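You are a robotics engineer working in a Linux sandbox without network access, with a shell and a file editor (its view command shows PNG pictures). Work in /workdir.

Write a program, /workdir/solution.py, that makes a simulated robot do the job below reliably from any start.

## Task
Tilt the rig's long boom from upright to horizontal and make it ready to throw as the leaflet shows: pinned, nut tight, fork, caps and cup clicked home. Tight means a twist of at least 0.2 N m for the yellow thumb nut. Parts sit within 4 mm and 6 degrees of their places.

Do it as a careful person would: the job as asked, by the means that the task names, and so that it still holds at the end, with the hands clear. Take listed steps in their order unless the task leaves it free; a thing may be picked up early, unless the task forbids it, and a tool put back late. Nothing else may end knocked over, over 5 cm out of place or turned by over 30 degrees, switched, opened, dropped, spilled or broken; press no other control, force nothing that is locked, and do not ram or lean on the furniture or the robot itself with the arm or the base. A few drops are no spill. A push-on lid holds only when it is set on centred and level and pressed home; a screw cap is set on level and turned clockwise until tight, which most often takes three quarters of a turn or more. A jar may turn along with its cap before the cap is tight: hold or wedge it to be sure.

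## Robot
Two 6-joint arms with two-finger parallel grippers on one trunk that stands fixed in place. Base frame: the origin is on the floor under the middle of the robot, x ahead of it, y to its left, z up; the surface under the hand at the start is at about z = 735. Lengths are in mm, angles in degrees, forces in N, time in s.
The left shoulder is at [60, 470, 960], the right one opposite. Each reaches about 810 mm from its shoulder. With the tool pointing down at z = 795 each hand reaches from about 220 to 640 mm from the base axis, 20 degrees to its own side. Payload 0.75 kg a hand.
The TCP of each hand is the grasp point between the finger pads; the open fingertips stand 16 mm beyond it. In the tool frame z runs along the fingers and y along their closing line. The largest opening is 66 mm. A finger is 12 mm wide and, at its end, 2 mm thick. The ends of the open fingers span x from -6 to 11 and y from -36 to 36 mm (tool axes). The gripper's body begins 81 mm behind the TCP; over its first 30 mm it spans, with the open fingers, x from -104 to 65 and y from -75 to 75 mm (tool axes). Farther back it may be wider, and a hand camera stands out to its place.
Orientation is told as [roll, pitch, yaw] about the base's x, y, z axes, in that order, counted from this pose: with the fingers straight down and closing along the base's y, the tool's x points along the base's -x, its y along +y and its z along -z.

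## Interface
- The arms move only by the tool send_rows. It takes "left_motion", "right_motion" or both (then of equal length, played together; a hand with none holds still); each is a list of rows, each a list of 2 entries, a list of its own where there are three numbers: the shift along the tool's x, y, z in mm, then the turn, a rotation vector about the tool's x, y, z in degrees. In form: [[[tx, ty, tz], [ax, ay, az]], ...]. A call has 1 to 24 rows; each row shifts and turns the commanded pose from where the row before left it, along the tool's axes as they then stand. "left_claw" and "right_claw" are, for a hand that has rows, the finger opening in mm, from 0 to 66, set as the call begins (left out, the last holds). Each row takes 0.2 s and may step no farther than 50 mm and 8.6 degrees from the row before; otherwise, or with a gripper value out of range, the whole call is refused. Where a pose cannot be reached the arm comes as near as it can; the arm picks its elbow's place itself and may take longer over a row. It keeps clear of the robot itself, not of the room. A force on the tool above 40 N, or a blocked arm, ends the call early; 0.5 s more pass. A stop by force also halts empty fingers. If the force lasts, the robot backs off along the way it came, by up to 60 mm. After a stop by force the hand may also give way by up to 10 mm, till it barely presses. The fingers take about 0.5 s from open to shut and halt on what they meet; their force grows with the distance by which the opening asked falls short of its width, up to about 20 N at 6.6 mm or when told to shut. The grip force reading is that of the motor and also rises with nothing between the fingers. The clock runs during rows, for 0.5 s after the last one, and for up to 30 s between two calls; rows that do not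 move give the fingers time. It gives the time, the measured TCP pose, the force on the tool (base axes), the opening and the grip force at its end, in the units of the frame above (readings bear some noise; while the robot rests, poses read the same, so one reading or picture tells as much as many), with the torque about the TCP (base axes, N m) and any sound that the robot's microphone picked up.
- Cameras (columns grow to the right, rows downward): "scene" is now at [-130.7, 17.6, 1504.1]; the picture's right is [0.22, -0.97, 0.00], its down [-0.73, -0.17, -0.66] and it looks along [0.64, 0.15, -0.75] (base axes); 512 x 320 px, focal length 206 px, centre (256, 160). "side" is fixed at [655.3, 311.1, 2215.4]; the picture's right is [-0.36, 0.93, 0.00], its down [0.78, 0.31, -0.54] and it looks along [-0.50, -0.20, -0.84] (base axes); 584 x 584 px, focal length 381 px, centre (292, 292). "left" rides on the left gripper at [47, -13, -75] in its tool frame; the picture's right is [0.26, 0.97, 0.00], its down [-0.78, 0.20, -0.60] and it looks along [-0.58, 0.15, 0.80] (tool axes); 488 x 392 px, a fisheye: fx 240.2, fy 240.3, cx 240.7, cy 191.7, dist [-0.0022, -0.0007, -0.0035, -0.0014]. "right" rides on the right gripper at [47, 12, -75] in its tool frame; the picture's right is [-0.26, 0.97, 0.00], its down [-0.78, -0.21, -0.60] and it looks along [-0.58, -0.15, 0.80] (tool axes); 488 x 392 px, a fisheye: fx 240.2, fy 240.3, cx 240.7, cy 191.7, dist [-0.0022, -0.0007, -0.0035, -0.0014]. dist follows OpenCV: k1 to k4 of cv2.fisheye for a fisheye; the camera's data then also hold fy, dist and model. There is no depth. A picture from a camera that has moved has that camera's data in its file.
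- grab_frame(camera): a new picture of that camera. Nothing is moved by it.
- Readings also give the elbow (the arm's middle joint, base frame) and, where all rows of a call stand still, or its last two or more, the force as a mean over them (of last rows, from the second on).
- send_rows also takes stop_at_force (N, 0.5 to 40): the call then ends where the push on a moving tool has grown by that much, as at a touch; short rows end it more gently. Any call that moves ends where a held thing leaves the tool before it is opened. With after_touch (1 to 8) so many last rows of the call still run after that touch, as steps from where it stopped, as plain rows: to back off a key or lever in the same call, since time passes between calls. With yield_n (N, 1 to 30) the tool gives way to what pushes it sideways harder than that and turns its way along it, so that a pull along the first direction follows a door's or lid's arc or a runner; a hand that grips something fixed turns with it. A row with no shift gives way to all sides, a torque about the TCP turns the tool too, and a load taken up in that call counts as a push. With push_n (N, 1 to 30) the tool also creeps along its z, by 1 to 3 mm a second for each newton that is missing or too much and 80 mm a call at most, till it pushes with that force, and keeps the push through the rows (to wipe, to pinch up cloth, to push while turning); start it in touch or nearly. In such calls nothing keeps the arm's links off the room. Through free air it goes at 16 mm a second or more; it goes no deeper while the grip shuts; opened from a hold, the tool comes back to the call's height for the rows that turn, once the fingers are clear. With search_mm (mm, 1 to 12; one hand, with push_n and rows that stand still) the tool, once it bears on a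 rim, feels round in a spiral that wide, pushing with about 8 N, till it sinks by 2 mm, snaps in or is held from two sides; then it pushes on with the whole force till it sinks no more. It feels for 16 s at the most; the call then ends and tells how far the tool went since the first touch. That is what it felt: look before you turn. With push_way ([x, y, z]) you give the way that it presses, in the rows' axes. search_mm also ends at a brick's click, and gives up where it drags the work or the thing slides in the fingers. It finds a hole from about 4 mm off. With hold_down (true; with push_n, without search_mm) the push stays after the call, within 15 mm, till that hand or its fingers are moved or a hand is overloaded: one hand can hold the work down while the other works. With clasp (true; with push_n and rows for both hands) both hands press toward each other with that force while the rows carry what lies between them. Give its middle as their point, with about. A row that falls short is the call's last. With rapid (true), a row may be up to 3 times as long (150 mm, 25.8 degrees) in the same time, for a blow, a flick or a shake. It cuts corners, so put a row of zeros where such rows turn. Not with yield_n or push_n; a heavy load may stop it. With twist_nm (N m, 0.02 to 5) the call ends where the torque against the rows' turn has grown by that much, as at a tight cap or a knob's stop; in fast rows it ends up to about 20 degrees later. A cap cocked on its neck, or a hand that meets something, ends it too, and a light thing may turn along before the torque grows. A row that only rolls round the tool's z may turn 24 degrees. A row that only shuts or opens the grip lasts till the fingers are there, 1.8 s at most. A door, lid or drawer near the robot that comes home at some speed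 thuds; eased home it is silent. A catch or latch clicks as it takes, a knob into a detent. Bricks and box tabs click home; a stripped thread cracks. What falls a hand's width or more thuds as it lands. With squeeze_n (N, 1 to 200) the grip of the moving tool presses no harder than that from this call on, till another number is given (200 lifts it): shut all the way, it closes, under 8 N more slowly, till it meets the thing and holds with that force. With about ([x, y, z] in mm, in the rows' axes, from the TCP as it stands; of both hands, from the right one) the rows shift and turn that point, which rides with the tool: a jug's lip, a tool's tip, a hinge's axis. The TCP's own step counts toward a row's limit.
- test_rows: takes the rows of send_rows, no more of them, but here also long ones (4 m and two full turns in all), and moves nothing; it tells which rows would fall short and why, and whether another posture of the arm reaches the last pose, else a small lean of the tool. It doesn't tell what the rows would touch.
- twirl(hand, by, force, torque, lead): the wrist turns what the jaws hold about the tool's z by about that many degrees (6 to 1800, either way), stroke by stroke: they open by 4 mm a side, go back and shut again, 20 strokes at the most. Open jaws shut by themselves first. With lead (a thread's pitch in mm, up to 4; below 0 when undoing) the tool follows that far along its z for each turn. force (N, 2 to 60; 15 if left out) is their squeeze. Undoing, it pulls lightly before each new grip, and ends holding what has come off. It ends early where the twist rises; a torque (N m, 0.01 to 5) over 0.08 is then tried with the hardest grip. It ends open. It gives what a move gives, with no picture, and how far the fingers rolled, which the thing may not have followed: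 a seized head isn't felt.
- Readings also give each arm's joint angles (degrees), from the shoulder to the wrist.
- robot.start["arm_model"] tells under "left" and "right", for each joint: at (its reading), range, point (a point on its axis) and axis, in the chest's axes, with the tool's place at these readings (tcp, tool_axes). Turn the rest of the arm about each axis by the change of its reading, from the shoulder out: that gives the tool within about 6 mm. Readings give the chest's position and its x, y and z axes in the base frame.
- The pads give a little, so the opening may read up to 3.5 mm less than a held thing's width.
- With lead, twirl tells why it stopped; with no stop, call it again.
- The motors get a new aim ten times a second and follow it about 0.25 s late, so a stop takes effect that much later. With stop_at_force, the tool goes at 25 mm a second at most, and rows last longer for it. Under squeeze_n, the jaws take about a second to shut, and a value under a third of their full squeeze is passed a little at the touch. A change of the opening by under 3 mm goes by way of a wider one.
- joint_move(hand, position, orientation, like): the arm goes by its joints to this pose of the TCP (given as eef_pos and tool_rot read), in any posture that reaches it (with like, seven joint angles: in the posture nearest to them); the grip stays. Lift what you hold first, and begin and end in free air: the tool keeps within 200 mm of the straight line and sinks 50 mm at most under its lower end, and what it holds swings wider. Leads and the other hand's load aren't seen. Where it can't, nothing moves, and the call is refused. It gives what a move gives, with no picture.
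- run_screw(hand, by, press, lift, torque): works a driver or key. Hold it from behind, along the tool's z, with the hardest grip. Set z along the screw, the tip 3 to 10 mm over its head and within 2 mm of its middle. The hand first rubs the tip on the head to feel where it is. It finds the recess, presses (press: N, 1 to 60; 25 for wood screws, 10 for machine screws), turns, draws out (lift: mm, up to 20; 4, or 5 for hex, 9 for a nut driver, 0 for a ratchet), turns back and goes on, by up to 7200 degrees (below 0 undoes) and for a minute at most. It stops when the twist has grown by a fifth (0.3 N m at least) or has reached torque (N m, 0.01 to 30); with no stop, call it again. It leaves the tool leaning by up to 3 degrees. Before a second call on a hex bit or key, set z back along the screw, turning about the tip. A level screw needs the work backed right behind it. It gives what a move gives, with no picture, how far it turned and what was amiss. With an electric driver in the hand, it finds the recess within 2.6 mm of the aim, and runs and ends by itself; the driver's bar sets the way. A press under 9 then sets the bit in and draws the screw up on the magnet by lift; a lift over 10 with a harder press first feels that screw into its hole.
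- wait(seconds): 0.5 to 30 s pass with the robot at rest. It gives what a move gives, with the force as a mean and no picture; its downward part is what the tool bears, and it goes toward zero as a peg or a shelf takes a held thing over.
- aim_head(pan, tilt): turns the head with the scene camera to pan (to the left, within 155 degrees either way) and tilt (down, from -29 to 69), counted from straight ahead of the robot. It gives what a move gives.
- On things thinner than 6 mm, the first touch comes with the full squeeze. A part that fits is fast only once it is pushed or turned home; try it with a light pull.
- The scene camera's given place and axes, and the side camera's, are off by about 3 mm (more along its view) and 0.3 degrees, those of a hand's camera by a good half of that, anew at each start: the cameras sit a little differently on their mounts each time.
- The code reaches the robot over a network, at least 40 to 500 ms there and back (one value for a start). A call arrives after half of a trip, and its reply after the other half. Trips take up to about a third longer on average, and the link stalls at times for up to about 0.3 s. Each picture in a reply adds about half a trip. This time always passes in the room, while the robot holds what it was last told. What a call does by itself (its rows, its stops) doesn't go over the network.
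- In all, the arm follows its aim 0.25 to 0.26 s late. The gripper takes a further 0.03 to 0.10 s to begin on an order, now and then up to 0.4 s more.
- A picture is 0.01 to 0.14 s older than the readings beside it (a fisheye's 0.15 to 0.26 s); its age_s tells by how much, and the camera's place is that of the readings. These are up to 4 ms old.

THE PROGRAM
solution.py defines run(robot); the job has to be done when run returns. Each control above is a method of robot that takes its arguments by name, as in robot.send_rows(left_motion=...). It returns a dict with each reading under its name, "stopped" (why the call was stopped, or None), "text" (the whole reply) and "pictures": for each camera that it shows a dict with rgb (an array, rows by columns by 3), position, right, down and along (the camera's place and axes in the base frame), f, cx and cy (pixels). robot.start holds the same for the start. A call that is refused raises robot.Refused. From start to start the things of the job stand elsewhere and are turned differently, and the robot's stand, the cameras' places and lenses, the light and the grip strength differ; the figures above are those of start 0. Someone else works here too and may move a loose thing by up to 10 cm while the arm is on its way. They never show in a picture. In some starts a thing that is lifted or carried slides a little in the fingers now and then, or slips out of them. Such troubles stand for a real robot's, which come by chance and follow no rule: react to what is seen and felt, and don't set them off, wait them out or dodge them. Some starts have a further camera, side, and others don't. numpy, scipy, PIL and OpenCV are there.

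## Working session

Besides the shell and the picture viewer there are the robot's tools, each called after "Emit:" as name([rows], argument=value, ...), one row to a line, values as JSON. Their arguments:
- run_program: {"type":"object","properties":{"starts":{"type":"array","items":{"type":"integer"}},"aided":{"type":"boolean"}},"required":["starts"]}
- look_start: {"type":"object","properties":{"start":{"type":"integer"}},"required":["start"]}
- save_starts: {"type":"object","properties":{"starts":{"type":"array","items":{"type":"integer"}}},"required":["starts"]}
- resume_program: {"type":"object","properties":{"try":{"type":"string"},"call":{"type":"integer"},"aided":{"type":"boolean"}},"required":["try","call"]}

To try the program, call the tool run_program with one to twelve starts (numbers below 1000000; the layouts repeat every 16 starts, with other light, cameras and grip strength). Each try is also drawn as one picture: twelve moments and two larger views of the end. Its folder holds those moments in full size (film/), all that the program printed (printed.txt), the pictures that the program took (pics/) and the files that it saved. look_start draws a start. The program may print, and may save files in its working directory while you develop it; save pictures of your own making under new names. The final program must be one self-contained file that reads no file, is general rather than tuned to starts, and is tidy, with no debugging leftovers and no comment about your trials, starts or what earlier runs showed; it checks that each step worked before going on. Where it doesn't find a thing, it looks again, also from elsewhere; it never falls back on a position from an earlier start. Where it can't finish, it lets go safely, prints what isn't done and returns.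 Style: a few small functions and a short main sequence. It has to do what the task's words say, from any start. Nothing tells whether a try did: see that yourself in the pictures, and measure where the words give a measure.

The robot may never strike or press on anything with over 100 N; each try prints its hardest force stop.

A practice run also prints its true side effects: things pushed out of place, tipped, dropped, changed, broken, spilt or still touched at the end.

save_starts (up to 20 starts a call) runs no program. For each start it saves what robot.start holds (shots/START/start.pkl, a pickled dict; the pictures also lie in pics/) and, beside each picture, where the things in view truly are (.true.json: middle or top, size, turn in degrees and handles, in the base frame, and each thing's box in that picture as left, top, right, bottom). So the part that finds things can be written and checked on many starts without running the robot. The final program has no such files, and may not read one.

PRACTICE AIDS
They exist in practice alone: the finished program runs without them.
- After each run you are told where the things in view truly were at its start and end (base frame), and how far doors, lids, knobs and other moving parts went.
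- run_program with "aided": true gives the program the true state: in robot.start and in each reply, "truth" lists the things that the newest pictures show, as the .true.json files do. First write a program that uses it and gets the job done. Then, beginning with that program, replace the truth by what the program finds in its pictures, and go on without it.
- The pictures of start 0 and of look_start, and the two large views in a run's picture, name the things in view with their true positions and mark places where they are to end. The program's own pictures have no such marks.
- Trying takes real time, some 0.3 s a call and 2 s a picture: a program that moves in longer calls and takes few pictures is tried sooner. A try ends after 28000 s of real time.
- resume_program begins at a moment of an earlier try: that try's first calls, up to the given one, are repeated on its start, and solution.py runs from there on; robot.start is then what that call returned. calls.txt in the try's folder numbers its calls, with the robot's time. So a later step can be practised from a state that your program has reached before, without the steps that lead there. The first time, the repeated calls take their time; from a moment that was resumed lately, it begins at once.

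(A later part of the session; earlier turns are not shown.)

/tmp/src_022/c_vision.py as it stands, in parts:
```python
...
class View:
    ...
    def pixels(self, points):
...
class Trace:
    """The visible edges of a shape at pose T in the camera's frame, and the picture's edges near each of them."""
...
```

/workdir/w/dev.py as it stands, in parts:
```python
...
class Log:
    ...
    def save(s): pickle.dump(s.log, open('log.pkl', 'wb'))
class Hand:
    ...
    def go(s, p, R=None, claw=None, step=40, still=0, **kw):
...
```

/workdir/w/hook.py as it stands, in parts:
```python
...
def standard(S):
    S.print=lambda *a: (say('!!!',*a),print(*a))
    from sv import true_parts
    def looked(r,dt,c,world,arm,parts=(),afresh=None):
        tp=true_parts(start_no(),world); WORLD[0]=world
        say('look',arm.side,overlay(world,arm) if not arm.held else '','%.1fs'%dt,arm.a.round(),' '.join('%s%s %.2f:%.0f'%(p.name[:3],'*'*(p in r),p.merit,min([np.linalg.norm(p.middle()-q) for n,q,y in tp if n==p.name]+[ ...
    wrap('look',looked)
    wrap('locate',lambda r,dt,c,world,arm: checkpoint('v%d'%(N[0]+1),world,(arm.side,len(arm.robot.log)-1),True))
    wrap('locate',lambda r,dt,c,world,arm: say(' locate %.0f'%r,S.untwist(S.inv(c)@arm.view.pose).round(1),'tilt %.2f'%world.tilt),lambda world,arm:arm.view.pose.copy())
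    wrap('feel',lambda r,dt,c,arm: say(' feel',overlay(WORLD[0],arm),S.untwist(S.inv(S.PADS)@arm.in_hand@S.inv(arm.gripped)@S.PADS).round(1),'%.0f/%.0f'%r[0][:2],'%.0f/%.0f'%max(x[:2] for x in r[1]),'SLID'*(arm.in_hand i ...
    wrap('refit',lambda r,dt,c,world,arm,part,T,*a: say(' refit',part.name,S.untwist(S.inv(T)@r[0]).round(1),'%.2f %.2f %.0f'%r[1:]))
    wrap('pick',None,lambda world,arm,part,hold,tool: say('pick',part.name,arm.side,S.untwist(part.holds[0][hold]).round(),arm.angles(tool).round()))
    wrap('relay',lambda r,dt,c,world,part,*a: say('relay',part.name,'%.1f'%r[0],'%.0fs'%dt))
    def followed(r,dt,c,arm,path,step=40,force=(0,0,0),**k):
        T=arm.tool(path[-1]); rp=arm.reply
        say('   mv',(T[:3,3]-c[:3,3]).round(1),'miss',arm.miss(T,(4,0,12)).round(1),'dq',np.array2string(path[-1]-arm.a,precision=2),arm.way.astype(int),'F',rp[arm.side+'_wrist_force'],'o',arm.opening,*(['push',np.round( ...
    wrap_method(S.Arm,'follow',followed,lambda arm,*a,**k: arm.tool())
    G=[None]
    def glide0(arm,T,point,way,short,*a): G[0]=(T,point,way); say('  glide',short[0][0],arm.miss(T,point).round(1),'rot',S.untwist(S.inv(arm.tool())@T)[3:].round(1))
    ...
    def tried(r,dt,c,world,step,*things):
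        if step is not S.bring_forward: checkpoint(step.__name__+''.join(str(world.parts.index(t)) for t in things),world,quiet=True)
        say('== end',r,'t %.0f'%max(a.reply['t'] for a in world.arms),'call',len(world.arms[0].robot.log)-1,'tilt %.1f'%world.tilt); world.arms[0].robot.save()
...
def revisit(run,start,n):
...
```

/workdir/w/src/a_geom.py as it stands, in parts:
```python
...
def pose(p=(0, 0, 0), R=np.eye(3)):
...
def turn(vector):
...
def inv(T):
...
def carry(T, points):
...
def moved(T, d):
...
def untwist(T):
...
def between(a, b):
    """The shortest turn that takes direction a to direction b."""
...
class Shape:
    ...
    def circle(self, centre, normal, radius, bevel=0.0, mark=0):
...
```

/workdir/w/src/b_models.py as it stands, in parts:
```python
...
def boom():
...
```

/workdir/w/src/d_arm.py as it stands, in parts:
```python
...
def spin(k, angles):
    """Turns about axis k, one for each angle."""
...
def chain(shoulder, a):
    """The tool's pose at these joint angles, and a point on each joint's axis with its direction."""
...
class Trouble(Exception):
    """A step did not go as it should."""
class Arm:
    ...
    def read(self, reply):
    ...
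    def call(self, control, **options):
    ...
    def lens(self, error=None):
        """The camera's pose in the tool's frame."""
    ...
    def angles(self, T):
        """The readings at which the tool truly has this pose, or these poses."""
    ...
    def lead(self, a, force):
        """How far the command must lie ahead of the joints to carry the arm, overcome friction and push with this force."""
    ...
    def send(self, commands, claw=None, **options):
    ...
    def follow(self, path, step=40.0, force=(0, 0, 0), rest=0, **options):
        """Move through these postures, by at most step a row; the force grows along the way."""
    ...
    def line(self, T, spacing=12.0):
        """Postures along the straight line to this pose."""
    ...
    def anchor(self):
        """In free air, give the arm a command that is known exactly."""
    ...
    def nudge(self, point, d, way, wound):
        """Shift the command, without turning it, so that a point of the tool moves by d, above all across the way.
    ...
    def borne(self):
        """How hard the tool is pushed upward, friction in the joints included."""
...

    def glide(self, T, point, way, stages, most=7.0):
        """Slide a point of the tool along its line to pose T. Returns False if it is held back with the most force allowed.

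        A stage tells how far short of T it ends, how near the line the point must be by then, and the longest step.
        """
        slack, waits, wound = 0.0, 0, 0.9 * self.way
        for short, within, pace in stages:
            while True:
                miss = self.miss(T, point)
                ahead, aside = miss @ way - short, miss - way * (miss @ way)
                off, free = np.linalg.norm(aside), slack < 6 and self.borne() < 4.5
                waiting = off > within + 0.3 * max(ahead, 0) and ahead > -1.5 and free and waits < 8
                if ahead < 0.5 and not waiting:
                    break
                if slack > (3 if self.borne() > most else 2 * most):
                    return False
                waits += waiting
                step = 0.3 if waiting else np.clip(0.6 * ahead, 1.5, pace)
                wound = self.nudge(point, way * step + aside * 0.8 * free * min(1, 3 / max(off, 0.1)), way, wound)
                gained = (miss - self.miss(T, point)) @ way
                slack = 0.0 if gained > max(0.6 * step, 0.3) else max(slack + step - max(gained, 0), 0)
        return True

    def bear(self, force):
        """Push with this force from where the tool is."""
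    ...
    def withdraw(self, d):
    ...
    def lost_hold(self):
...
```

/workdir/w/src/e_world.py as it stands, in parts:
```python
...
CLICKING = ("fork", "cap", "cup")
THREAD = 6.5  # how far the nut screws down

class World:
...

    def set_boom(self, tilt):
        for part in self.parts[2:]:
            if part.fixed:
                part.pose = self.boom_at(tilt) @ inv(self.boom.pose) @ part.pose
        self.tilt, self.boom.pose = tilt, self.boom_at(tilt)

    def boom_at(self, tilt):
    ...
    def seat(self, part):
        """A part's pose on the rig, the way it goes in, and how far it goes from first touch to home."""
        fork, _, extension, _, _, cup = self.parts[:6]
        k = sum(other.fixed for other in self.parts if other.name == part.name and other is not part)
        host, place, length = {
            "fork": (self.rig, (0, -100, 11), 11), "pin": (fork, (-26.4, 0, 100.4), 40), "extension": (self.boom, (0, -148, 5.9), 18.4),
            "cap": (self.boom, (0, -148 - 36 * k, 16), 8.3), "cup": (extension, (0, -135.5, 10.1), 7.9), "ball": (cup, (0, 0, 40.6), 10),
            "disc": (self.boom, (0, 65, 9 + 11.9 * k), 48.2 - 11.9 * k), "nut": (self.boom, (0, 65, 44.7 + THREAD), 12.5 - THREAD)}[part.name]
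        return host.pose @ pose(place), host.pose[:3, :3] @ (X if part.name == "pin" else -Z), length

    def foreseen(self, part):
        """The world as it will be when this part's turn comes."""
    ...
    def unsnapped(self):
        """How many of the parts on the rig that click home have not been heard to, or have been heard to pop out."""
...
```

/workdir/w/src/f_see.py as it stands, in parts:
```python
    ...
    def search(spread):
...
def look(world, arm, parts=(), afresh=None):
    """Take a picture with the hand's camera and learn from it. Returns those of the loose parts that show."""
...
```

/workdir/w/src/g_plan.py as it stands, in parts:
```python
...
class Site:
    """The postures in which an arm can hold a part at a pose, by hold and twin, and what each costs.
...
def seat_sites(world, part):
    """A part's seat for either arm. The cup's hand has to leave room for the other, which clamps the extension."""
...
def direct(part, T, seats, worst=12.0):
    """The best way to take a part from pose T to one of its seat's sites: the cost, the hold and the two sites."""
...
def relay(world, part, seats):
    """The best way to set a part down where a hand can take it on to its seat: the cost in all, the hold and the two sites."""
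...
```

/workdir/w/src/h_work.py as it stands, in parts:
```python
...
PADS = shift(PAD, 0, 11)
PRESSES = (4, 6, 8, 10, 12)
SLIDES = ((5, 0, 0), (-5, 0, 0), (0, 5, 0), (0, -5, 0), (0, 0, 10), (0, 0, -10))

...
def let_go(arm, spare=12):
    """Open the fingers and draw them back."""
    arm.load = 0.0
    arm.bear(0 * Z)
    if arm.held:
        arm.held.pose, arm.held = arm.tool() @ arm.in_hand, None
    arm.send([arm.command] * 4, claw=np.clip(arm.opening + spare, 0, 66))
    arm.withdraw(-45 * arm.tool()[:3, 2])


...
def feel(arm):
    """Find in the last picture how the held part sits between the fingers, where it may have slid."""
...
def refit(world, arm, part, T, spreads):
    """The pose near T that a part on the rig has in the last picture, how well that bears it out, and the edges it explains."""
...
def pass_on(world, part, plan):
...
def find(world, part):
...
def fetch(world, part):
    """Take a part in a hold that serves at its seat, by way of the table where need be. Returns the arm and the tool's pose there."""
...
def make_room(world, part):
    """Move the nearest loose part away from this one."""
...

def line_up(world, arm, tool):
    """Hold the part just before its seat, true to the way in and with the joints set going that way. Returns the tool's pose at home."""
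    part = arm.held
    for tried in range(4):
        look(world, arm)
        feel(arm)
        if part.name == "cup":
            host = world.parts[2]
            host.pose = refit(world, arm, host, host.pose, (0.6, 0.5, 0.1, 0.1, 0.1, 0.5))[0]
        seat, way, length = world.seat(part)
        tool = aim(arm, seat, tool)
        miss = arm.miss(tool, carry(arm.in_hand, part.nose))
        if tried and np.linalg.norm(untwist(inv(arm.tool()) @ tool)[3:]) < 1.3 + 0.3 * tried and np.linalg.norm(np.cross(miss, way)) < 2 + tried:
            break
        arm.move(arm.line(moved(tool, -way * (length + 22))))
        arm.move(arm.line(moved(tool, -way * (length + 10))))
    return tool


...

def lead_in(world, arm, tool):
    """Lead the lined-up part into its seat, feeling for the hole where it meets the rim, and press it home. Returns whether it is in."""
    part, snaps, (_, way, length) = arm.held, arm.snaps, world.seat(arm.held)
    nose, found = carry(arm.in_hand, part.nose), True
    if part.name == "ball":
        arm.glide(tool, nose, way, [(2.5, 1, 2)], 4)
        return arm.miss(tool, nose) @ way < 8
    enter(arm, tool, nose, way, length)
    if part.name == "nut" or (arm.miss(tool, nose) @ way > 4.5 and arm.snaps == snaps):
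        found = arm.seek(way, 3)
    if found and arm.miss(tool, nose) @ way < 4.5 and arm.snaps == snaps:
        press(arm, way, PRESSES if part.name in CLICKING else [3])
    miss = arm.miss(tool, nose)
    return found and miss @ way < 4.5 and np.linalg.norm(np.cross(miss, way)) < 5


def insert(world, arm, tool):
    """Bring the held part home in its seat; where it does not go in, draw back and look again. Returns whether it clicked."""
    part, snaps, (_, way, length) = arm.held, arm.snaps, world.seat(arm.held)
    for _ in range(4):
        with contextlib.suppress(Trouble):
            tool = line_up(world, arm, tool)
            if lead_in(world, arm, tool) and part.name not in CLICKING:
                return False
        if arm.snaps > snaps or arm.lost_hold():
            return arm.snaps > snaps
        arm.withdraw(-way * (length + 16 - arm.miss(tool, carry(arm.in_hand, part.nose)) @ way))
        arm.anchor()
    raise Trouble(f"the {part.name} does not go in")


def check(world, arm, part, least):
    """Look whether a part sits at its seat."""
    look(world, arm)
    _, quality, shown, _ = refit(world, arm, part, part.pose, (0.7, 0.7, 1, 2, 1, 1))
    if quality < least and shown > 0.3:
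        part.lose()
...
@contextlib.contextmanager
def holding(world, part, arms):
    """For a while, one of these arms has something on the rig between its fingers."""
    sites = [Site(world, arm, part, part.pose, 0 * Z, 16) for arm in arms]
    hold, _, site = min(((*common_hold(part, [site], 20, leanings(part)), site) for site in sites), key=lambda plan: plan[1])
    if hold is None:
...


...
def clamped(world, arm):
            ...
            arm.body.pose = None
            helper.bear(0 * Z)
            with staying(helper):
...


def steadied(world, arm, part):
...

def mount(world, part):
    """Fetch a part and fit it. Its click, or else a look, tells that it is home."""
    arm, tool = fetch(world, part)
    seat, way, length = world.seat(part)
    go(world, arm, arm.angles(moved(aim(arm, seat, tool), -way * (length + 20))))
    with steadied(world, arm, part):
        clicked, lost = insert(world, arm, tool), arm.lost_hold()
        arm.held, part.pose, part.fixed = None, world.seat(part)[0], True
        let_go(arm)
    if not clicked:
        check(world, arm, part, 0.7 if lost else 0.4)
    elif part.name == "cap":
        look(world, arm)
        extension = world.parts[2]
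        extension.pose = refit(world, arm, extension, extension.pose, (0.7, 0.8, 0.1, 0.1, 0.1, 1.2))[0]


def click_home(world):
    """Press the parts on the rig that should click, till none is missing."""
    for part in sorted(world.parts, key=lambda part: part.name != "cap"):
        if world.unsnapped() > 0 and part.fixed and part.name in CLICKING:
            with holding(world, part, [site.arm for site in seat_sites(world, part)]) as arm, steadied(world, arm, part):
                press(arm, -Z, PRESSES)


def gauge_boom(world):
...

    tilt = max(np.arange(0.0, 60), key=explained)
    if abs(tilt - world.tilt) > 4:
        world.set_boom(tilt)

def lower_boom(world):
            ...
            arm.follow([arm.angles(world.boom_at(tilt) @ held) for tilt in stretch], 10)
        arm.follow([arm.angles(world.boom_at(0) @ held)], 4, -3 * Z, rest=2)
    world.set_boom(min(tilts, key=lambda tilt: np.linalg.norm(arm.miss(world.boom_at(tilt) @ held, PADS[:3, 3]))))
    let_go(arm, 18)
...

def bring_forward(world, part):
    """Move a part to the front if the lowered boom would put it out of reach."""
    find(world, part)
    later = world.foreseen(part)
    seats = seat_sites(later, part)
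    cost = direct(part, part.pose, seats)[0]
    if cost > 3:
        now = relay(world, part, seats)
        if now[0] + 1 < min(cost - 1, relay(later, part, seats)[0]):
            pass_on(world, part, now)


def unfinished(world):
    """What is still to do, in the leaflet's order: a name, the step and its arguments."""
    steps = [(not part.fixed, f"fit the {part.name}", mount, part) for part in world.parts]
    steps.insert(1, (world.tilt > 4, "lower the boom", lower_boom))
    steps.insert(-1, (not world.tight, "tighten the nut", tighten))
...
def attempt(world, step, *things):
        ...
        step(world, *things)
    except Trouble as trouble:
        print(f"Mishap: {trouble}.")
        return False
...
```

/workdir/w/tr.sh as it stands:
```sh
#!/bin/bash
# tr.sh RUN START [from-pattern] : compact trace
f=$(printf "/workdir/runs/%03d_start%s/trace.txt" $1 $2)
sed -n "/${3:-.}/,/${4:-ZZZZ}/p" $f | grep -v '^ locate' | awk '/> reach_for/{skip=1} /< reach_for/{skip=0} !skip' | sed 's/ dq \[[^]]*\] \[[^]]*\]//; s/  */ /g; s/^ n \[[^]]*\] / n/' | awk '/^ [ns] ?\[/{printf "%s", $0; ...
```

```bash
cd /workdir; W=300 w/tr.sh 24 15 '##### mount pin' | sed '/== end/q' | tail -22 | cut -c1-330; grep -A2 -B6 'cap is not between' runs/024_start5/trace.txt | head -12 | cut -c1-200
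```

```text
pick pin left [ 0. 0. 12. 0. 165. 0.] [ -63. 56. 60. 17. 72. -108.]
< reach_for None 32s
 mv [-0. -0. 30.] miss [-2.1 1.9 -6.3] F [1.2, -1.9, -3.5] o 16.8
 mv [80.7 67.2 66. ] miss [-2.6 -1.5 -1.3] F [7.2, -10.2, -1.9] o 16.8
look left 3.1s [-50. 38. 73. 14. 64. -58.] 
 feel 39 [-0.8 0. 1.1 -0. -0.5 0.3] 14/878 15/904 
 mv [-5.6 -1.5 -1.1] miss [-1.3 -2.1 -1.2] F [8.5, -8.6, -2.3] o 16.8
 mv [10.8 -2. -1.2] miss [-0.3 1.3 0.2] F [-6.7, 8.5, -0.3] o 16.8
look left 3.1s [-50. 40. 70. 14. 65. -58.] 
 feel 40 [-0.4 -0. 0.9 -0.1 -0.9 0.2] 13/880 15/843 
 glide 41.5 [50. 2. -0.2] rot [ 0. 0.5 -0.1]
 n[47.1 0.4 1.5] 2 n[43.3 0.6 -1.7] 1 n[42.8 0.1 -0.8] 1 n[41.8 0.4 0.9] -0 n[41.4 0.2 0.9] -0 n[41.4 -0.2 0.6] -1 n[41.2 -0.1 0.3] -0 n[40.5 0.1 -0.1] -1 n[39.2 -0.2 -0.5] 2 n[39.3 0.3 -0.7] -0 n[37.4 1.1 0.4] 0 n[37.3 1.1 0.5] -1 n[36.9 0.7 0.5] -2
 glide -> True
 glide 1.5 [36.9 0.3 0. ] rot [ 0.3 0.3 -0.4]
 n[32.7 0.3 -0.1] -1 n[31.6 0.4 0.1] -1 n[31.2 1.6 0.8] 2 n[31.1 2.3 1.5] 3 n[31. 3. 2.6] 5
 glide -> False
< enter None 26s
 seek [22.6 0.9 -3.4] 17s [-1.9, -1.2, -0.6] the left tool went since the first touch: [8.3, 1.3, 4.9]
 STOP left send_rows [-49. 41. 68. 15. 64. -56.] [-6.2, 5.5, -1.3] [-0.06, -0.1, -0.12] stopped in row 7 (left hand): the force on the tool passed its limit at 40 N (the readings are from after the stop); the commanded
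 TROUBLE the left arm stopped: stopped in row 7 (left hand): the force on the tool passed its limit at 40 N (the readings are from after the stop); the commanded pose is now the measured one
!!! Mishap: the left arm stopped: stopped in row 7 (left hand): the force on the tool passed its limit at 40 N (the readings are from after the stop); the commanded pose is now the measured one.
== end False t 521 call 244 tilt 2.3
< reach_for None 22s
> grip
> let_go
    s[0] [-0.2  0.2  0.5] [-6.5, 4.0, -2.0]
   mv [-8.3 30.4 32.1] miss [ 5.1  3.1 -4.1] dq [ 0.42  0.72 -0.58  0.11 -0.17 -0.23] [ 1 -1  1 -1  1  1] F [8.2, -5.7, -2.5] o 26.6
< let_go None 6s
  TROUBLE the cap is not between the fingers
 locate 125 [ 0.   0.1  0.  -0.  -0.   0. ] tilt -0.16
look left 68 2.7s [ -31.   43.   66.  -44.   47. -115.] 
 refit cap [ 0.  -1.1  0.8  1.3 -0.1 -0. ] 1.15 0.98 14
!!! Mishap: the cap is not between the fingers.
== end False t 1105 call 611 tilt -0.2
```

```bash
cd /workdir; sed -n '/##### lower_boom/,/##### click_home/p' runs/024_start15/trace.txt | grep -E '^ locate|^####|^pick|^== end|enter' | awk '/locate/{printf "%s(%s) ", $NF, $2; next} {print}' | cut -c1-200; for s in 2 5 10 11 14; do sed -n '/##### lower_boom/,/> enter/p' runs/024_start$s/trace.txt | grep -E '^ locate' | awk '{printf "%s ", $NF}'; echo; done; python w/ov.py 24 15 2 0.8 40-41
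```

```text
##### lower_boom
55.00(126) 54.89(118) 1.53(310) == end True t 379 call 168 tilt 1.5
##### mount pin
pick pin right [ -8.   0. -10.   0.  15.   0.] [ 35.  61.  50.  12.  58. 138.]
1.53(79) 1.53(74) 1.53(0) 1.53(0) pick pin left [  0.   0.  12.   0. 165.   0.] [ -63.   56.   60.   17.   72. -108.]
1.90(205) 1.84(158) 2.14(200) 2.27(214) > enter
< enter None 26s
== end False t 521 call 244 tilt 2.3
##### mount pin
2.27(78) 2.27(55) pick pin left [  0.   0.  12.   0. 165.   0.] [ -54.   30.  115.   23.   46. -124.]
2.27(0) 2.27(0) 0.60(187) 0.30(211) > enter
< enter None 23s
0.75(499) == end True t 605 call 305 tilt 0.7
##### click_home
54.91 56.00 -0.08 0.00 0.00 0.00 0.00 0.00 0.00 -0.03 -0.06 
54.89 54.93 -0.09 -0.11 -0.11 0.02 0.02 
54.77 54.80 -0.16 -0.16 -0.16 -0.16 -0.05 -0.04 
54.86 54.93 0.05 -0.06 -0.06 0.38 0.47 
55.20 54.95 -0.09 -0.09 -0.09 -0.09 -0.09 -0.13 -0.13 0.04 0.14 
```

View /tmp/m.png

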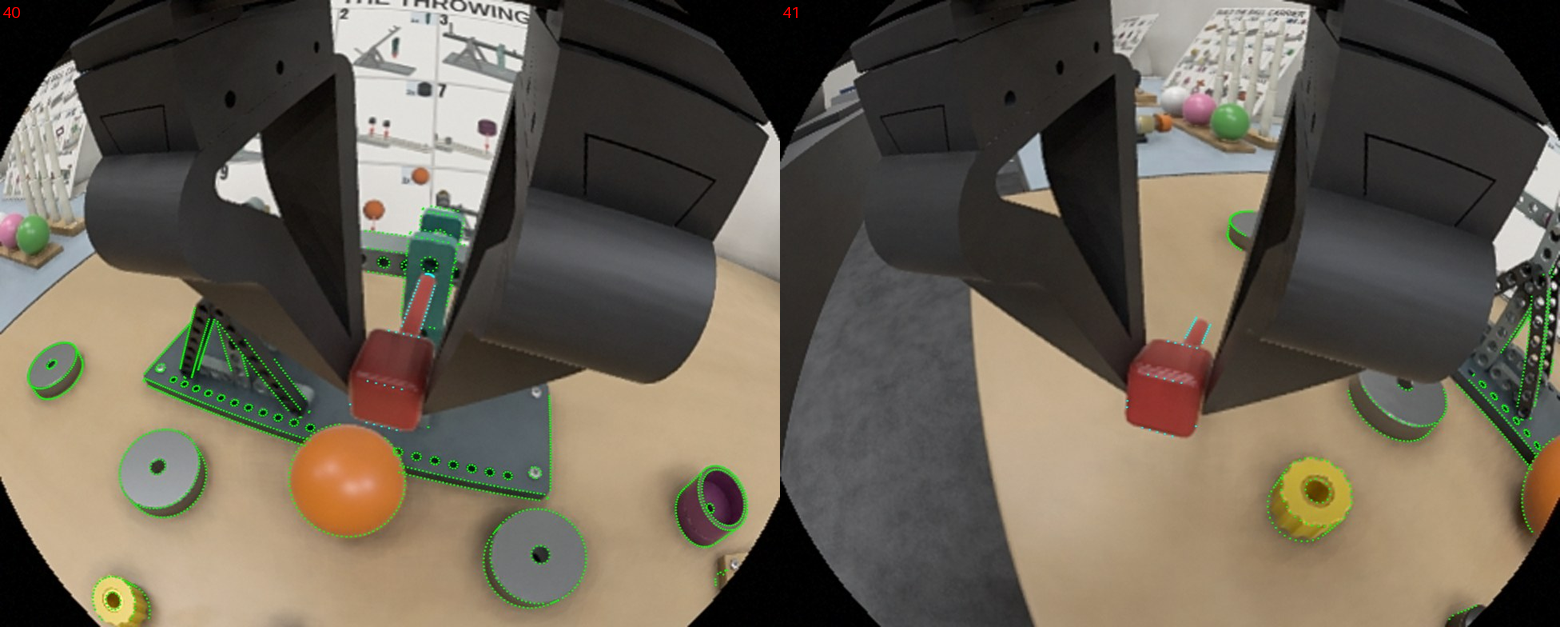

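```bash
cd /workdir; for s in 15 14 2; do sed -n '/##### lower_boom/,/== end/p' runs/024_start$s/trace.txt | sed -n '/< grip/,$p' | grep -v '^[<>]' | sed 's/dq \[[^]]*\] \[[^]]*\]//; s/  */ /g' | cut -c1-150; done
```

```text
 mv [ 0. -12. -8.8] miss [ 0.2 -0.5 -0.3] F [1.3, -0.4, -5.3] o 16.1
 mv [ 0.3 -9.8 -11.9] miss [ 0.3 -0.1 -1.2] F [-6.3, 3.4, 1.3] o 16.1
 mv [ 0.4 -6.5 -14.6] miss [ 0.2 0.3 -1.6] F [-8.9, 4.0, 1.4] o 16.1
 mv [ 0.2 -2.9 -16.2] miss [-0. 0.7 -1.6] F [-10.5, 6.3, 0.6] o 16.1
 mv [-0. 0.7 -1.6] miss [-0.1 0.8 -0.7] F [8.5, -9.7, 0.3] o 16.1 push [-0. -0. -3.]
 s[0] [-0. -0. 1.2] [-13.1, 9.0, 0.1]
 mv [-0.3 11.7 43.4] miss [-0.6 -2.3 0.7] F [0.2, 0.1, -4.7] o 33.8
 mv [-40.6 13.9 52.1] miss [-1.1 0.2 -1.4] F [10.4, -7.4, 0.2] o 66.0
 locate 310 [ 0.4 0.5 0. 0.1 -0.2 -0. ] tilt 1.53
look left 32 3.1s [-39. 32. 67. 4. 75. 26.] pin 0.88:1 ext 0.62:1 cap* 0.97:1 cap 0.58:0 cup 0.57:0 dis 0.95:1 dis 0.54:1 dis 0.75:1 nut 0.65:1 bal* 0
== end True t 379 call 168 tilt 1.5
 mv [ -0.4 -28.6 -25.1] miss [-0. -0.9 -0.7] F [-8.8, 6.1, 2.7] o 16.0
 mv [ -0.2 -22.6 -31.9] miss [ 0.1 -0.3 -0.1] F [-10.3, 5.9, 1.6] o 16.1
 mv [ -0. -14. -35.5] miss [ 0.2 -0.2 1. ] F [-11.2, 6.9, 0.8] o 16.0
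 mv [ 0.2 -5.1 -36.7] miss [ 0.2 -0.2 -0.1] F [-15.4, 14.3, 1.9] o 16.1
 mv [ 0.2 -0.1 -0.1] miss [ 0.4 -0.3 -0.1] F [15.7, -13.6, -0.2] o 16.0 push [-0. -0. -3.]
 s[0] [ 0.1 -0.1 0.4] [-8.8, 6.8, -0.1]
 mv [ 0.2 22.3 39.1] miss [-1.9 0.3 -1.5] F [12.5, -10.1, -1.7] o 34.0
 mv [-60.4 38.9 58. ] miss [ 0.2 -1.2 -0.3] F [7.5, -9.2, 0.4] o 65.7
 locate 480 [-0.5 -0.2 -0.3 0. 0.1 0. ] tilt -0.09
look left 26 3.6s [-50. 28. 78. 15. 54. -35.] pin* 0.48:1 ext 0.92:1 cap* 0.64:278 cap 0.61:1 cup 0.86:1 dis 0.49:0 dis 0.75:1 dis 0.45:1 nut 0.49:1 b
== end True t 332 call 167 tilt -0.1
 mv [ -0.1 -12. -8.4] miss [ 0. -0.2 -0.1] F [6.2, -1.6, -4.9] o 15.7
 mv [ 0. -9.7 -11.3] miss [0.2 0. 0. ] F [-2.3, 3.1, -3.3] o 15.7
 mv [ 0.1 -6.5 -13.2] miss [ 0.1 -0.2 -0.4] F [-2.0, 2.3, 1.1] o 15.7
 mv [ 0. -3.4 -14.8] miss [ 0. -0.2 0.7] F [-18.4, 12.1, 4.1] o 15.8
 mv [-0.1 -0.1 0.6] miss [ 0.2 -0.3 0.6] F [14.3, -8.3, -0.6] o 15.7 push [-0. -0. -3.]
 s[0] [0. 0. 0.1] [0.5, -0.6, -0.1]
 mv [-0.2 31.1 32.5] miss [0.7 1.2 1.1] F [12.7, -6.3, -3.2] o 33.8
 mv [-40.9 16.5 112.9] miss [0.6 0.7 0.1] F [10.3, -9.4, 1.6] o 65.9
 locate 306 [-0.1 0.2 -0.2 0. -0. -0. ] tilt -0.08
look left 25 3.4s [-42. 31. 63. 13. 63. -6.] pin 0.90:0 ext 0.82:13 cap 0.88:275 cap 0.91:1 cup 1.00:0 dis 0.90:0 dis* 0.53:0 dis 0.36:1 nut 0.60:1 ba
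== end True t 362 call 161 tilt -0.1
```

```bash
cd /workdir/w; cat > /tmp/x.py <<'E'
from hook import *
import h_work as S
from PIL import Image
np.set_printoptions(precision=1,suppress=True,linewidth=150)
ims=[]
for run,st,res in ((23,12,'X'),(23,1,'X -0.3,2.3'),(24,15,'X 0.7,1.3'),(23,9,'in'),(24,2,'in'),(24,11,'in')):
    L=open(f'/workdir/runs/0{run}_start{st}/trace.txt').read().split('pick nut')[-1].split('> enter')[0]
    n=[int(l.split()[1]) for l in L.split('\n') if l.startswith(' feel')][-1]
    W,arm=revisit(run,st,n); v=arm.view; S.feel(arm); nut=W.parts[9]
    discs=[d for d in W.parts[6:9] if d.fixed]; d=max(discs,key=lambda d:d.pose[2,3])
    T,q,sh,ex=S.refit(W,arm,d,d.pose,(1,1,.5,.5,.5,.1))
    print(run,st,res,'tilt %.2f'%W.tilt,len(discs),'disc',T[:3,3]-d.pose[:3,3],'%.2f %.2f %.0f'%(q,sh,ex),'cam',S.carry(S.inv(W.boom.pose),v.pose[:3,3])-(0,65,57))
    c=v.pixels(S.carry(W.boom.pose,(0,65,58))); k=3.5; h=80
    x0,y0=np.round(c-h).astype(int); im=v.rgb[y0:y0+2*h,x0:x0+2*h]
    im=(255*(np.clip(im,0,255)/im.max())**.8).astype(np.uint8); im=cv2.resize(im,None,fx=k,fy=k,interpolation=cv2.INTER_CUBIC); B=S.inv(v.pose)
    def dots(sh,T,col):
        for u in S.Trace(v,sh,T,[],0).pixels: cv2.circle(im,tuple(np.round((u-[x0,y0]+.5)*k-.5).astype(int)),1,col,-1)
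    dots(d.shape,B@d.pose,(0,255,0)); v.fingers=v.fingers[:1]; dots(nut.shape,S.inv(arm.lens())@arm.in_hand,(0,0,255))
    P=S.carry(W.boom.pose,(0,65,57.2))
    for dd,col in ((S.X,(255,0,0)),(S.Y,(0,120,255))):
        u=v.pixels(np.array([P,P+5*dd])); u=np.round((u-[x0,y0]+.5)*k-.5).astype(int); cv2.line(im,tuple(u[0]),tuple(u[1]),col,1)
    cv2.putText(im,f'{run}/{st} {res}',(5,20),0,.7,(255,0,0),1); ims.append(im)
Image.fromarray(np.vstack([np.hstack(ims[i:i+3]) for i in range(0,len(ims),3)])).save('/tmp/m.png')
E
python - < /tmp/x.py
```

```text
23 12 X tilt 0.47 3 disc [1.1 0.6 0.4] 0.82 0.52 13 cam [-38.7 -25.  101.3]
23 1 X -0.3,2.3 tilt -0.10 3 disc [-0.2  1.8  0.1] 0.61 0.52 9 cam [  9.4 -48.4 110.3]
24 15 X 0.7,1.3 tilt 0.45 3 disc [1.6 0.2 0.2] 0.72 0.53 11 cam [-42.4 -10.8 104.8]
23 9 in tilt 0.87 3 disc [1.9 0.6 0.4] 0.78 0.53 12 cam [-48.5 -11.2 108.7]
24 2 in tilt 0.82 3 disc [-0.9  0.5 -0.3] 0.90 0.48 16 cam [ 16.2 -15.  117.7]
24 11 in tilt 1.07 3 disc [ 0.6 -0.5  0. ] 0.86 0.48 15 cam [ -1.9 -21.4 112.1]
```

View /tmp/m.png

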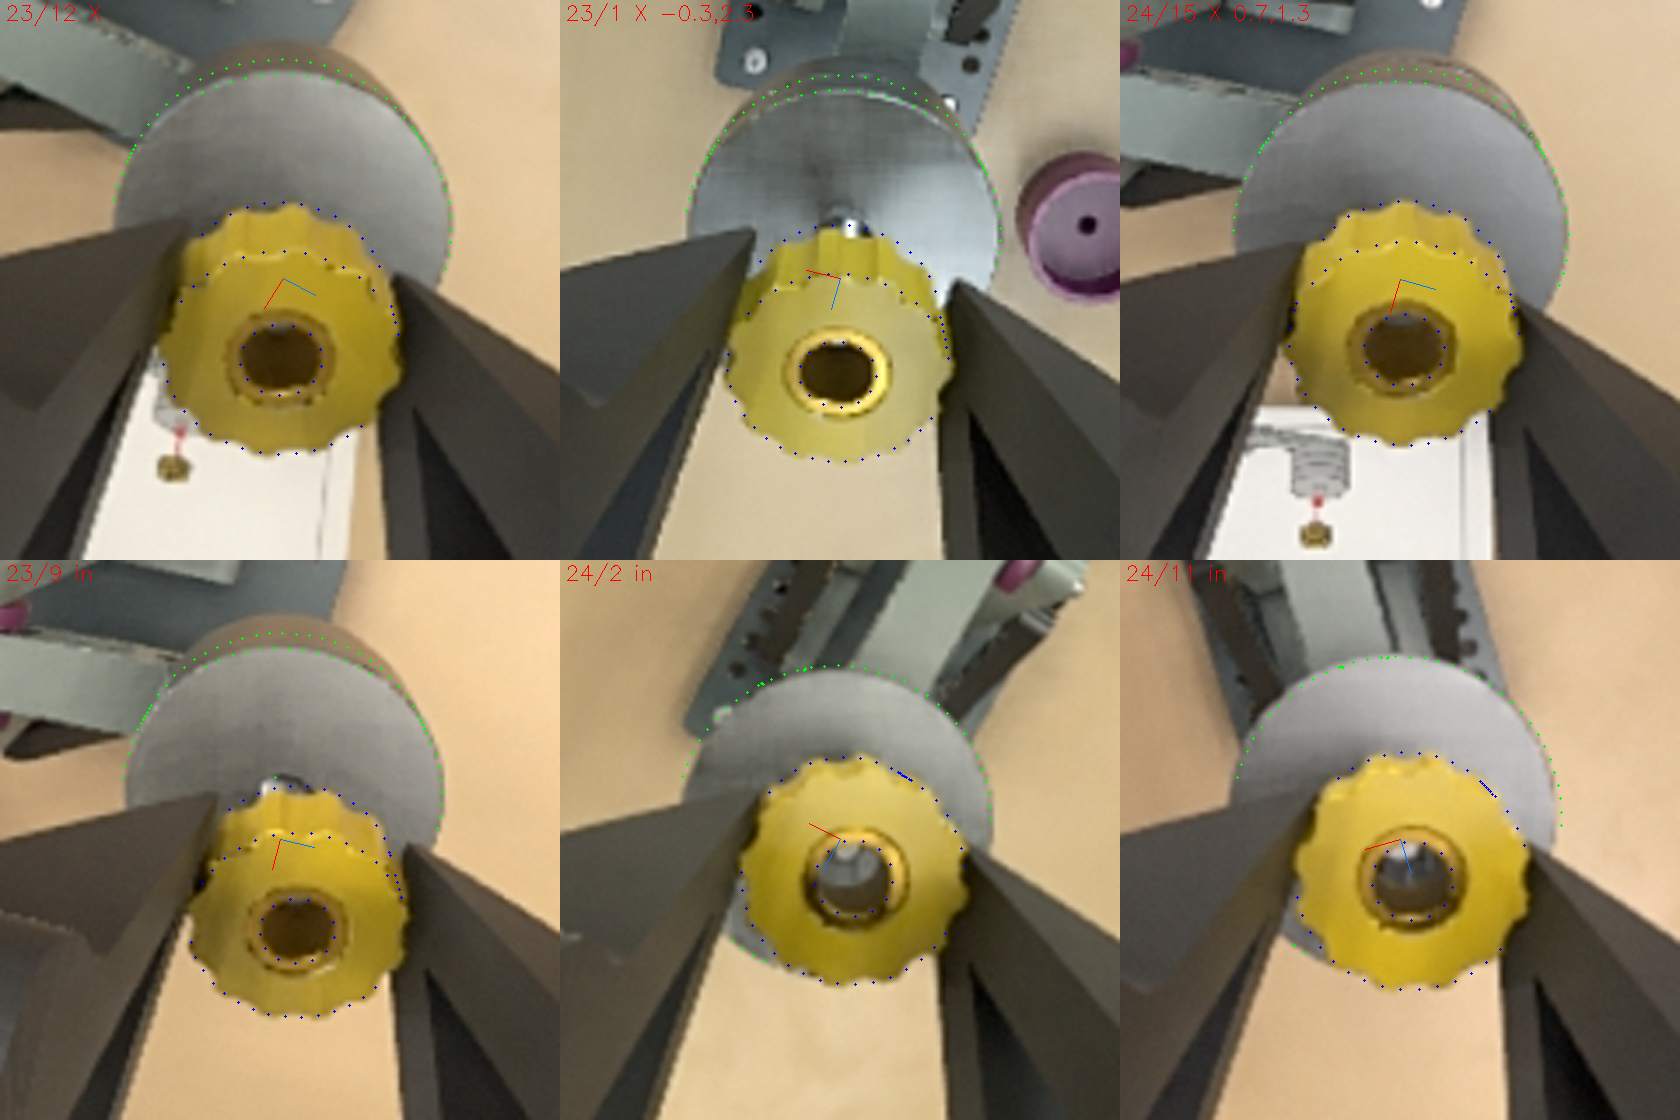

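```bash
cd /workdir; for s in 2 11 15; do sed -n '/##### mount cup/,$p' runs/024_start$s/trace.txt | grep -E '^ locate|^####|> enter' | awk '/locate/{ if ($2>0) printf "%s(%s) ", $NF, $2; next} /enter/{printf "| "; next} {printf "\n%s: ", $3}' | cut -c1-260 | head -9; echo; done
```

```text
cup: -0.48(360) -0.48(364) -0.17(188) -0.22(171) -0.22(96) -0.22(100) | 
disc: -0.23(165) -0.24(168) | 0.06(151) 
disc: 0.05(163) 0.02(161) | -0.02(150) 
disc: 0.76(354) 0.76(309) 0.76(293) 0.76(168) 0.76(174) | 0.84(142) 
nut: 0.84(124) 0.84(91) 0.83(183) 0.82(178) | 0.82(157) 
nut: 1.08(377) 1.11(355) 1.06(229) 1.06(77) 1.26(201) 1.09(44) 1.05(334) 1.06(134) 1.11(326) 0.97(335) 1.07(40) 
nut: 0.90(239) 0.69(276) 0.94(313) 0.94(103) 0.99(371) 1.00(161) 1.06(322) 0.99(237) 0.99(120) 0.91(422) 0.91(74) 0.99(79) 
nut: 0.98(319) 1.04(456) 0.77(134) 1.00(257) 0.95(346) 0.92(63) 1.05(198) 1.13(321) 1.13(108) 1.13(55) 1.03(174) 


cup: -0.03(438) -0.16(398) -0.16(62) -0.16(93) -0.16(155) -0.16(129) -0.08(200) -0.13(191) -0.13(75) -0.13(72) -0.13(73) | 
disc: -0.13(66) -0.13(40) -0.13(171) -0.13(167) | -0.49(138) 
disc: -0.49(71) -0.49(65) -0.51(110) -0.52(101) | -0.30(202) 
disc: -0.29(159) -0.27(160) | -0.26(164) -0.25(156) | -0.25(173) 
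nut: 0.71(274) 1.06(384) 1.06(333) 1.06(148) 1.07(143) | 1.08(114) 1.08(120) | 1.08(134) 1.10(110) | 1.13(98) 1.14(117) 1.15(119) | 
: 1.15(155) 1.17(178) 
: 
: 


cup: -0.04(168) -0.04(88) -0.13(207) -0.20(181) -0.16(134) -0.13(131) | 
disc: -0.13(91) -0.13(56) -0.11(140) -0.09(138) | -0.42(112) 
disc: -0.08(337) -0.08(240) -0.08(208) 
disc: -0.16(357) -0.16(266) -0.16(207) -0.18(164) -0.19(163) | -0.12(140) 
disc: -0.12(155) 
disc: -0.10(186) -0.06(193) | -0.15(262) 
nut: -0.15(94) -0.15(110) 0.20(241) 0.45(230) | 0.54(225) 
: 0.65(176) 0.67(158) 0.67(161) 0.68(160) 0.73(155) 0.75(162) 0.76(168) 0.79(170) 0.81(171) 
```

```bash
cd /workdir/w; rm -rf /tmp/src_024; cp -r src /tmp/src_024; cat > /tmp/e.py <<'E'
import re
def sub(f,a,b,n=1):
    p=f'/workdir/w/src/{f}.py'; s=open(p).read(); assert s.count(a)>=1,(f,a); assert n==0 or s.count(a)==n,(f,a,s.count(a)); open(p,'w').write(s.replace(a,b))
def redef(f,name,text,indent=''):
    p=f'/workdir/w/src/{f}.py'; s=open(p).read()
    m=re.search(rf'^{indent}def {name}\(.*?(?=^{indent}(?:def |@|class |# ---)|^\S|\Z)' if indent else rf'^def {name}\(.*?(?=^(?:def |@|class |# ---|[A-Z_]+ = )|\Z)',s,re.S|re.M); assert m,(f,name)
    open(p,'w').write(s[:m.start()]+(text.strip('\n')+('\n\n' if indent else '\n\n\n') if text else '')+s[m.end():])
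E
cat > /tmp/x.py <<'E'
exec(open('/tmp/e.py').read())
redef('d_arm','glide','''
    def glide(self, T, point, way, stages, most=7.0):
        """Slide a point of the tool along its line to pose T, or till something clicks. Returns False if it is held back with the most force allowed.

        A stage tells how far short of T it ends, how near the line the point must be by then, and the longest step.
        """
        slack, waits, wound, snaps = 0.0, 0, 0.9 * self.way, self.snaps
        for short, within, pace in stages:
            while self.snaps == snaps:
                miss = self.miss(T, point)
                ahead, aside = miss @ way - short, miss - way * (miss @ way)
                off, free = np.linalg.norm(aside), slack < max(most - 1, 6) and self.borne() < max(most - 2.5, 4.5)
                waiting = off > within + 0.3 * max(ahead, 0) and ahead > -1.5 and free and waits < 8
                if ahead < 0.5 and not waiting:
                    break
                if slack > (1.2 if self.borne() > most else 2 * most):
                    return False
                waits += waiting
                step = 0.3 if waiting else np.clip(0.6 * ahead, 1.5, pace)
                wound = self.nudge(point, way * step + aside * 0.8 * free * min(1, 3 / max(off, 0.1)), way, wound)
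                gained = (miss - self.miss(T, point)) @ way
                slack = 0.0 if gained > max(0.6 * step, 0.3) else max(slack + step - max(gained, 0), 0)
        return True
''','    ')
redef('d_arm','bear','''
    def press(self, point, way):
        """Push a point of the tool this way, harder and harder, till something clicks."""
        self.glide(moved(self.tool(), 8 * way), point, way, [(0, 3, 2.5)], 13)

    def relax(self):
        """Stop pushing on what the tool touches."""
        self.way = np.zeros(6)
        aim = self.a + self.lead(self.a, np.zeros(3))
        self.send([(self.command + aim) / 2, aim, aim])
''','    ')
redef('d_arm','seek','''
    def seek(self, way):
        """Feel round on a rim for the hole in it. Returns whether the held thing sank into that."""
        along = way @ chain(self.shoulder, self.command)[0][:3, :3]
        self.call("send_rows", **{self.side + "_motion": [[[0, 0, 0], [0, 0, 0]]] * 2}, push_n=3, push_way=along.tolist(), search_mm=4)
        self.command, self.adrift = self.a, True
        return self.reply["stopped"] is not None
''','    ')
sub('e_world','''THREAD = 6.5''','''PLAY = (-0.15, 1.05)  # the tilts between which the pinned boom can swing
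PEG = (0, -135.5, 10.1)  # the foot of the cup's peg on the extension
THREAD = 6.5''')
sub('e_world','(extension, (0, -135.5, 10.1), 7.9)','(extension, PEG, 7.9)')
sub('e_world','''    def set_boom(self, tilt):
''','''    def set_boom(self, tilt):
        tilt = np.clip(tilt, *PLAY) if self.parts[1].fixed else tilt
''')
sub('h_work','PRESSES = (4, 6, 8, 10, 12)\n','')
sub('h_work','arm.bear(0 * Z)','arm.relax()'); sub('h_work','helper.bear(0 * Z)','helper.relax()')
sub('h_work','''def line_up(''','''def sight_extension(world, arm):
    """Find in the last picture how the extension lies within its play on the boom."""
    extension = world.parts[2]
    seat = world.seat(extension)[0]
    seen = refit(world, arm, extension, seat, (0.7, 0.7, 1.5, 2, 1, 1.5))[0]
    level = seat @ turn(Z * untwist(inv(seat) @ seen)[5])
    extension.pose = moved(level, (carry(seen, PEG + 8 * Z) - carry(level, PEG + 8 * Z)) * [1, 1, 0])


def line_up(''')
sub('h_work','''            host = world.parts[2]
            host.pose = refit(world, arm, host, host.pose, (0.6, 0.5, 0.1, 0.1, 0.1, 0.5))[0]
''','''            sight_extension(world, arm)
''')
redef('h_work','enter','')
redef('h_work','press','')
redef('h_work','lead_in','''
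def lead_in(world, arm, tool):
    """Slide the lined-up part into its seat till it is home, or all but its click. Returns whether it got there."""
    part, snaps, (_, way, length) = arm.held, arm.snaps, world.seat(arm.held)
    nose = carry(arm.in_hand, part.nose)
    if part.name == "ball":
        arm.glide(tool, nose, way, [(2.5, 1, 2)], 4)
        return arm.miss(tool, nose) @ way < 8
    if arm.glide(tool, nose, way, [(length + 1.5, 0.45, 3), (length - 3.5, 0.6, 1.5)]):
        miss, short = arm.miss(tool, nose), 2 if part.name in CLICKING else 0.8
        if arm.snaps > snaps or arm.glide(moved(tool, way * (miss @ way) - miss), nose, way, [(short, 3, 4)], 10 if part.name == "extension" else 7):
            return True
    if part.name in ("fork", "disc") and not arm.seek(way):
        return arm.snaps > snaps
    return arm.miss(tool, nose) @ way < (2.8 if part.name in ("fork", "pin", "extension", "disc") else 1.5)
''')
redef('h_work','insert','''
def insert(world, arm, tool):
    """Bring the held part home in its seat. Where it meets the rim, draw back, look again and aim a little aside."""
    part, snaps, pops, (_, way, length) = arm.held, arm.snaps, arm.pops, world.seat(arm.held)
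    for tried in range(9):
        aside = between(Z, way)[:3, :3] @ spin(2, 137.5 * tried) @ X * 0.55 * np.sqrt(tried)
        with contextlib.suppress(Trouble):
            tool = line_up(world, arm, tool)
            if lead_in(world, arm, moved(tool, aside)):
                if part.name in CLICKING and arm.snaps == snaps:
                    arm.press(carry(arm.in_hand, part.nose), way)
                return
        if arm.snaps > snaps or arm.lost_hold():
            return
        arm.withdraw(-way * (length + 16 - arm.miss(tool, carry(arm.in_hand, part.nose)) @ way))
        arm.anchor()
        if arm.pops > pops or (part.name == "pin" and world.tilt > 0.9):
            break
    raise Trouble(f"the {part.name} does not go in")
''')
sub('h_work','''def holding(world, part, arms):
    """For a while, one of these arms has something on the rig between its fingers."""
    sites = [Site(world, arm, part, part.pose, 0 * Z, 16) for arm in arms]
''','''def holding(world, part, arms, lift=0.0):
    """For a while, one of these arms has something on the rig between its fingers, which have room to go down by lift."""
    sites = [Site(world, arm, part, part.pose, -lift * Z, 16) for arm in arms]
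''')
redef('h_work','mount','''
def mount(world, part):
    """Fetch a part and fit it. Its click, or else a look, tells that it is home."""
    arm, tool = fetch(world, part)
    snaps, (seat, way, length) = arm.snaps, world.seat(part)
    go(world, arm, arm.angles(moved(aim(arm, seat, tool), -way * (length + 20))))
    with steadied(world, arm, part):
        insert(world, arm, tool)
        lost = arm.lost_hold()
        arm.held, part.pose, part.fixed = None, world.seat(part)[0], True
        let_go(arm)
    if part.name in ("cap", "cup") or part is world.parts[8]:
        world.set_boom(PLAY[part.name == "disc"])
    if arm.snaps == snaps:
        check(world, arm, part, 0.7 if lost else 0.4)
    elif part.name == "cap":
        look(world, arm)
        sight_extension(world, arm)
''')
redef('h_work','click_home','''
def click_home(world):
    """Press the parts on the rig that should click, till none is missing."""
    for part in sorted(world.parts, key=lambda part: part.name != "cap"):
        if world.unsnapped() > 0 and part.fixed and part.name in CLICKING:
            with holding(world, part, [site.arm for site in seat_sites(world, part)], 3) as arm, steadied(world, arm, part):
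                arm.press(PADS[:3, 3], -Z)
''')
sub('h_work','''    tilt = max(np.arange(0.0, 60), key=explained)
    if abs(tilt - world.tilt) > 4:
''','''    tilt = max(np.arange(0, 60, 0.5), key=explained)
    if abs(tilt - world.tilt) > 1.5:
''')
sub('h_work','''        arm.follow([arm.angles(world.boom_at(0) @ held)], 4, -3 * Z, rest=2)
''','''        arm.glide(moved(world.boom_at(0) @ held, -3 * Z), PADS[:3, 3], -Z, [(0, 3, 2)])
''')
redef('h_work','bring_forward','''
def bring_forward(world, part):
    """Move a part to the front if the lowered boom would put it out of reach."""
    find(world, part)
    later = world.foreseen(part)
    seats = seat_sites(later, part)
    cost = direct(part, part.pose, seats)[0]
    if cost > 3:
        now, cost = relay(world, part, seats), min(cost - 1, relay(later, part, seats)[0])
        if now[0] + 1 < cost:
            pass_on(world, part, now)
        elif cost == np.inf:
            make_room(world, part)
            raise Trouble(f"the {part.name} was hemmed in")
''')
sub('h_work','(world.tilt > 4, "lower the boom", lower_boom)','(world.tilt > 0.9 and not world.parts[1].fixed, "lower the boom", lower_boom)')
sub('h_work','''    except Trouble as trouble:
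        print(f"Mishap''','''    except (Trouble, ValueError, cv2.error) as trouble:
        print(f"Mishap''')
E
python /tmp/x.py; grep -n 'def between' -A8 src/a_geom.py; grep -n 'bear\|PRESSES' src/*.py hook.py | cut -c1-160
```

```text
68:def between(a, b):
69-    """The shortest turn that takes direction a to direction b."""
70-    axis = np.cross(a, b)
71-    if np.linalg.norm(axis) < 1e-6:
72-        axis = np.cross(a, X if abs(unit(a)[0]) < 0.7 else Y)
73-    return turn(unit(axis) * angle(a, b))
74-
75-
76-def slope(f, x, h=1e-3):
src/c_vision.py:176:        """The share of the visible edges that the picture bears out."""
src/e_world.py:109:        """The height of what bears a thing at this place."""
src/f_see.py:72:    """How well the picture bears out a shape at this pose in colour and edges, how much of it shows, and the edges it explains."""
src/f_see.py:98:    """The merit of the best fit from these poses, which is 0 if the picture bears out none, and its pose."""
src/h_work.py:85:    """The pose near T that a part on the rig has in the last picture, how well that bears it out, and the edges it explains."""
hook.py:84:    wrap_method(S.Arm,'bear',lambda r,dt,c,arm,f: say('    s[%d]'%-f[2],(arm.tool()[:3,3]-c).round(1),arm.reply[arm.side+'_wrist_force'],*notes(arm.r
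```

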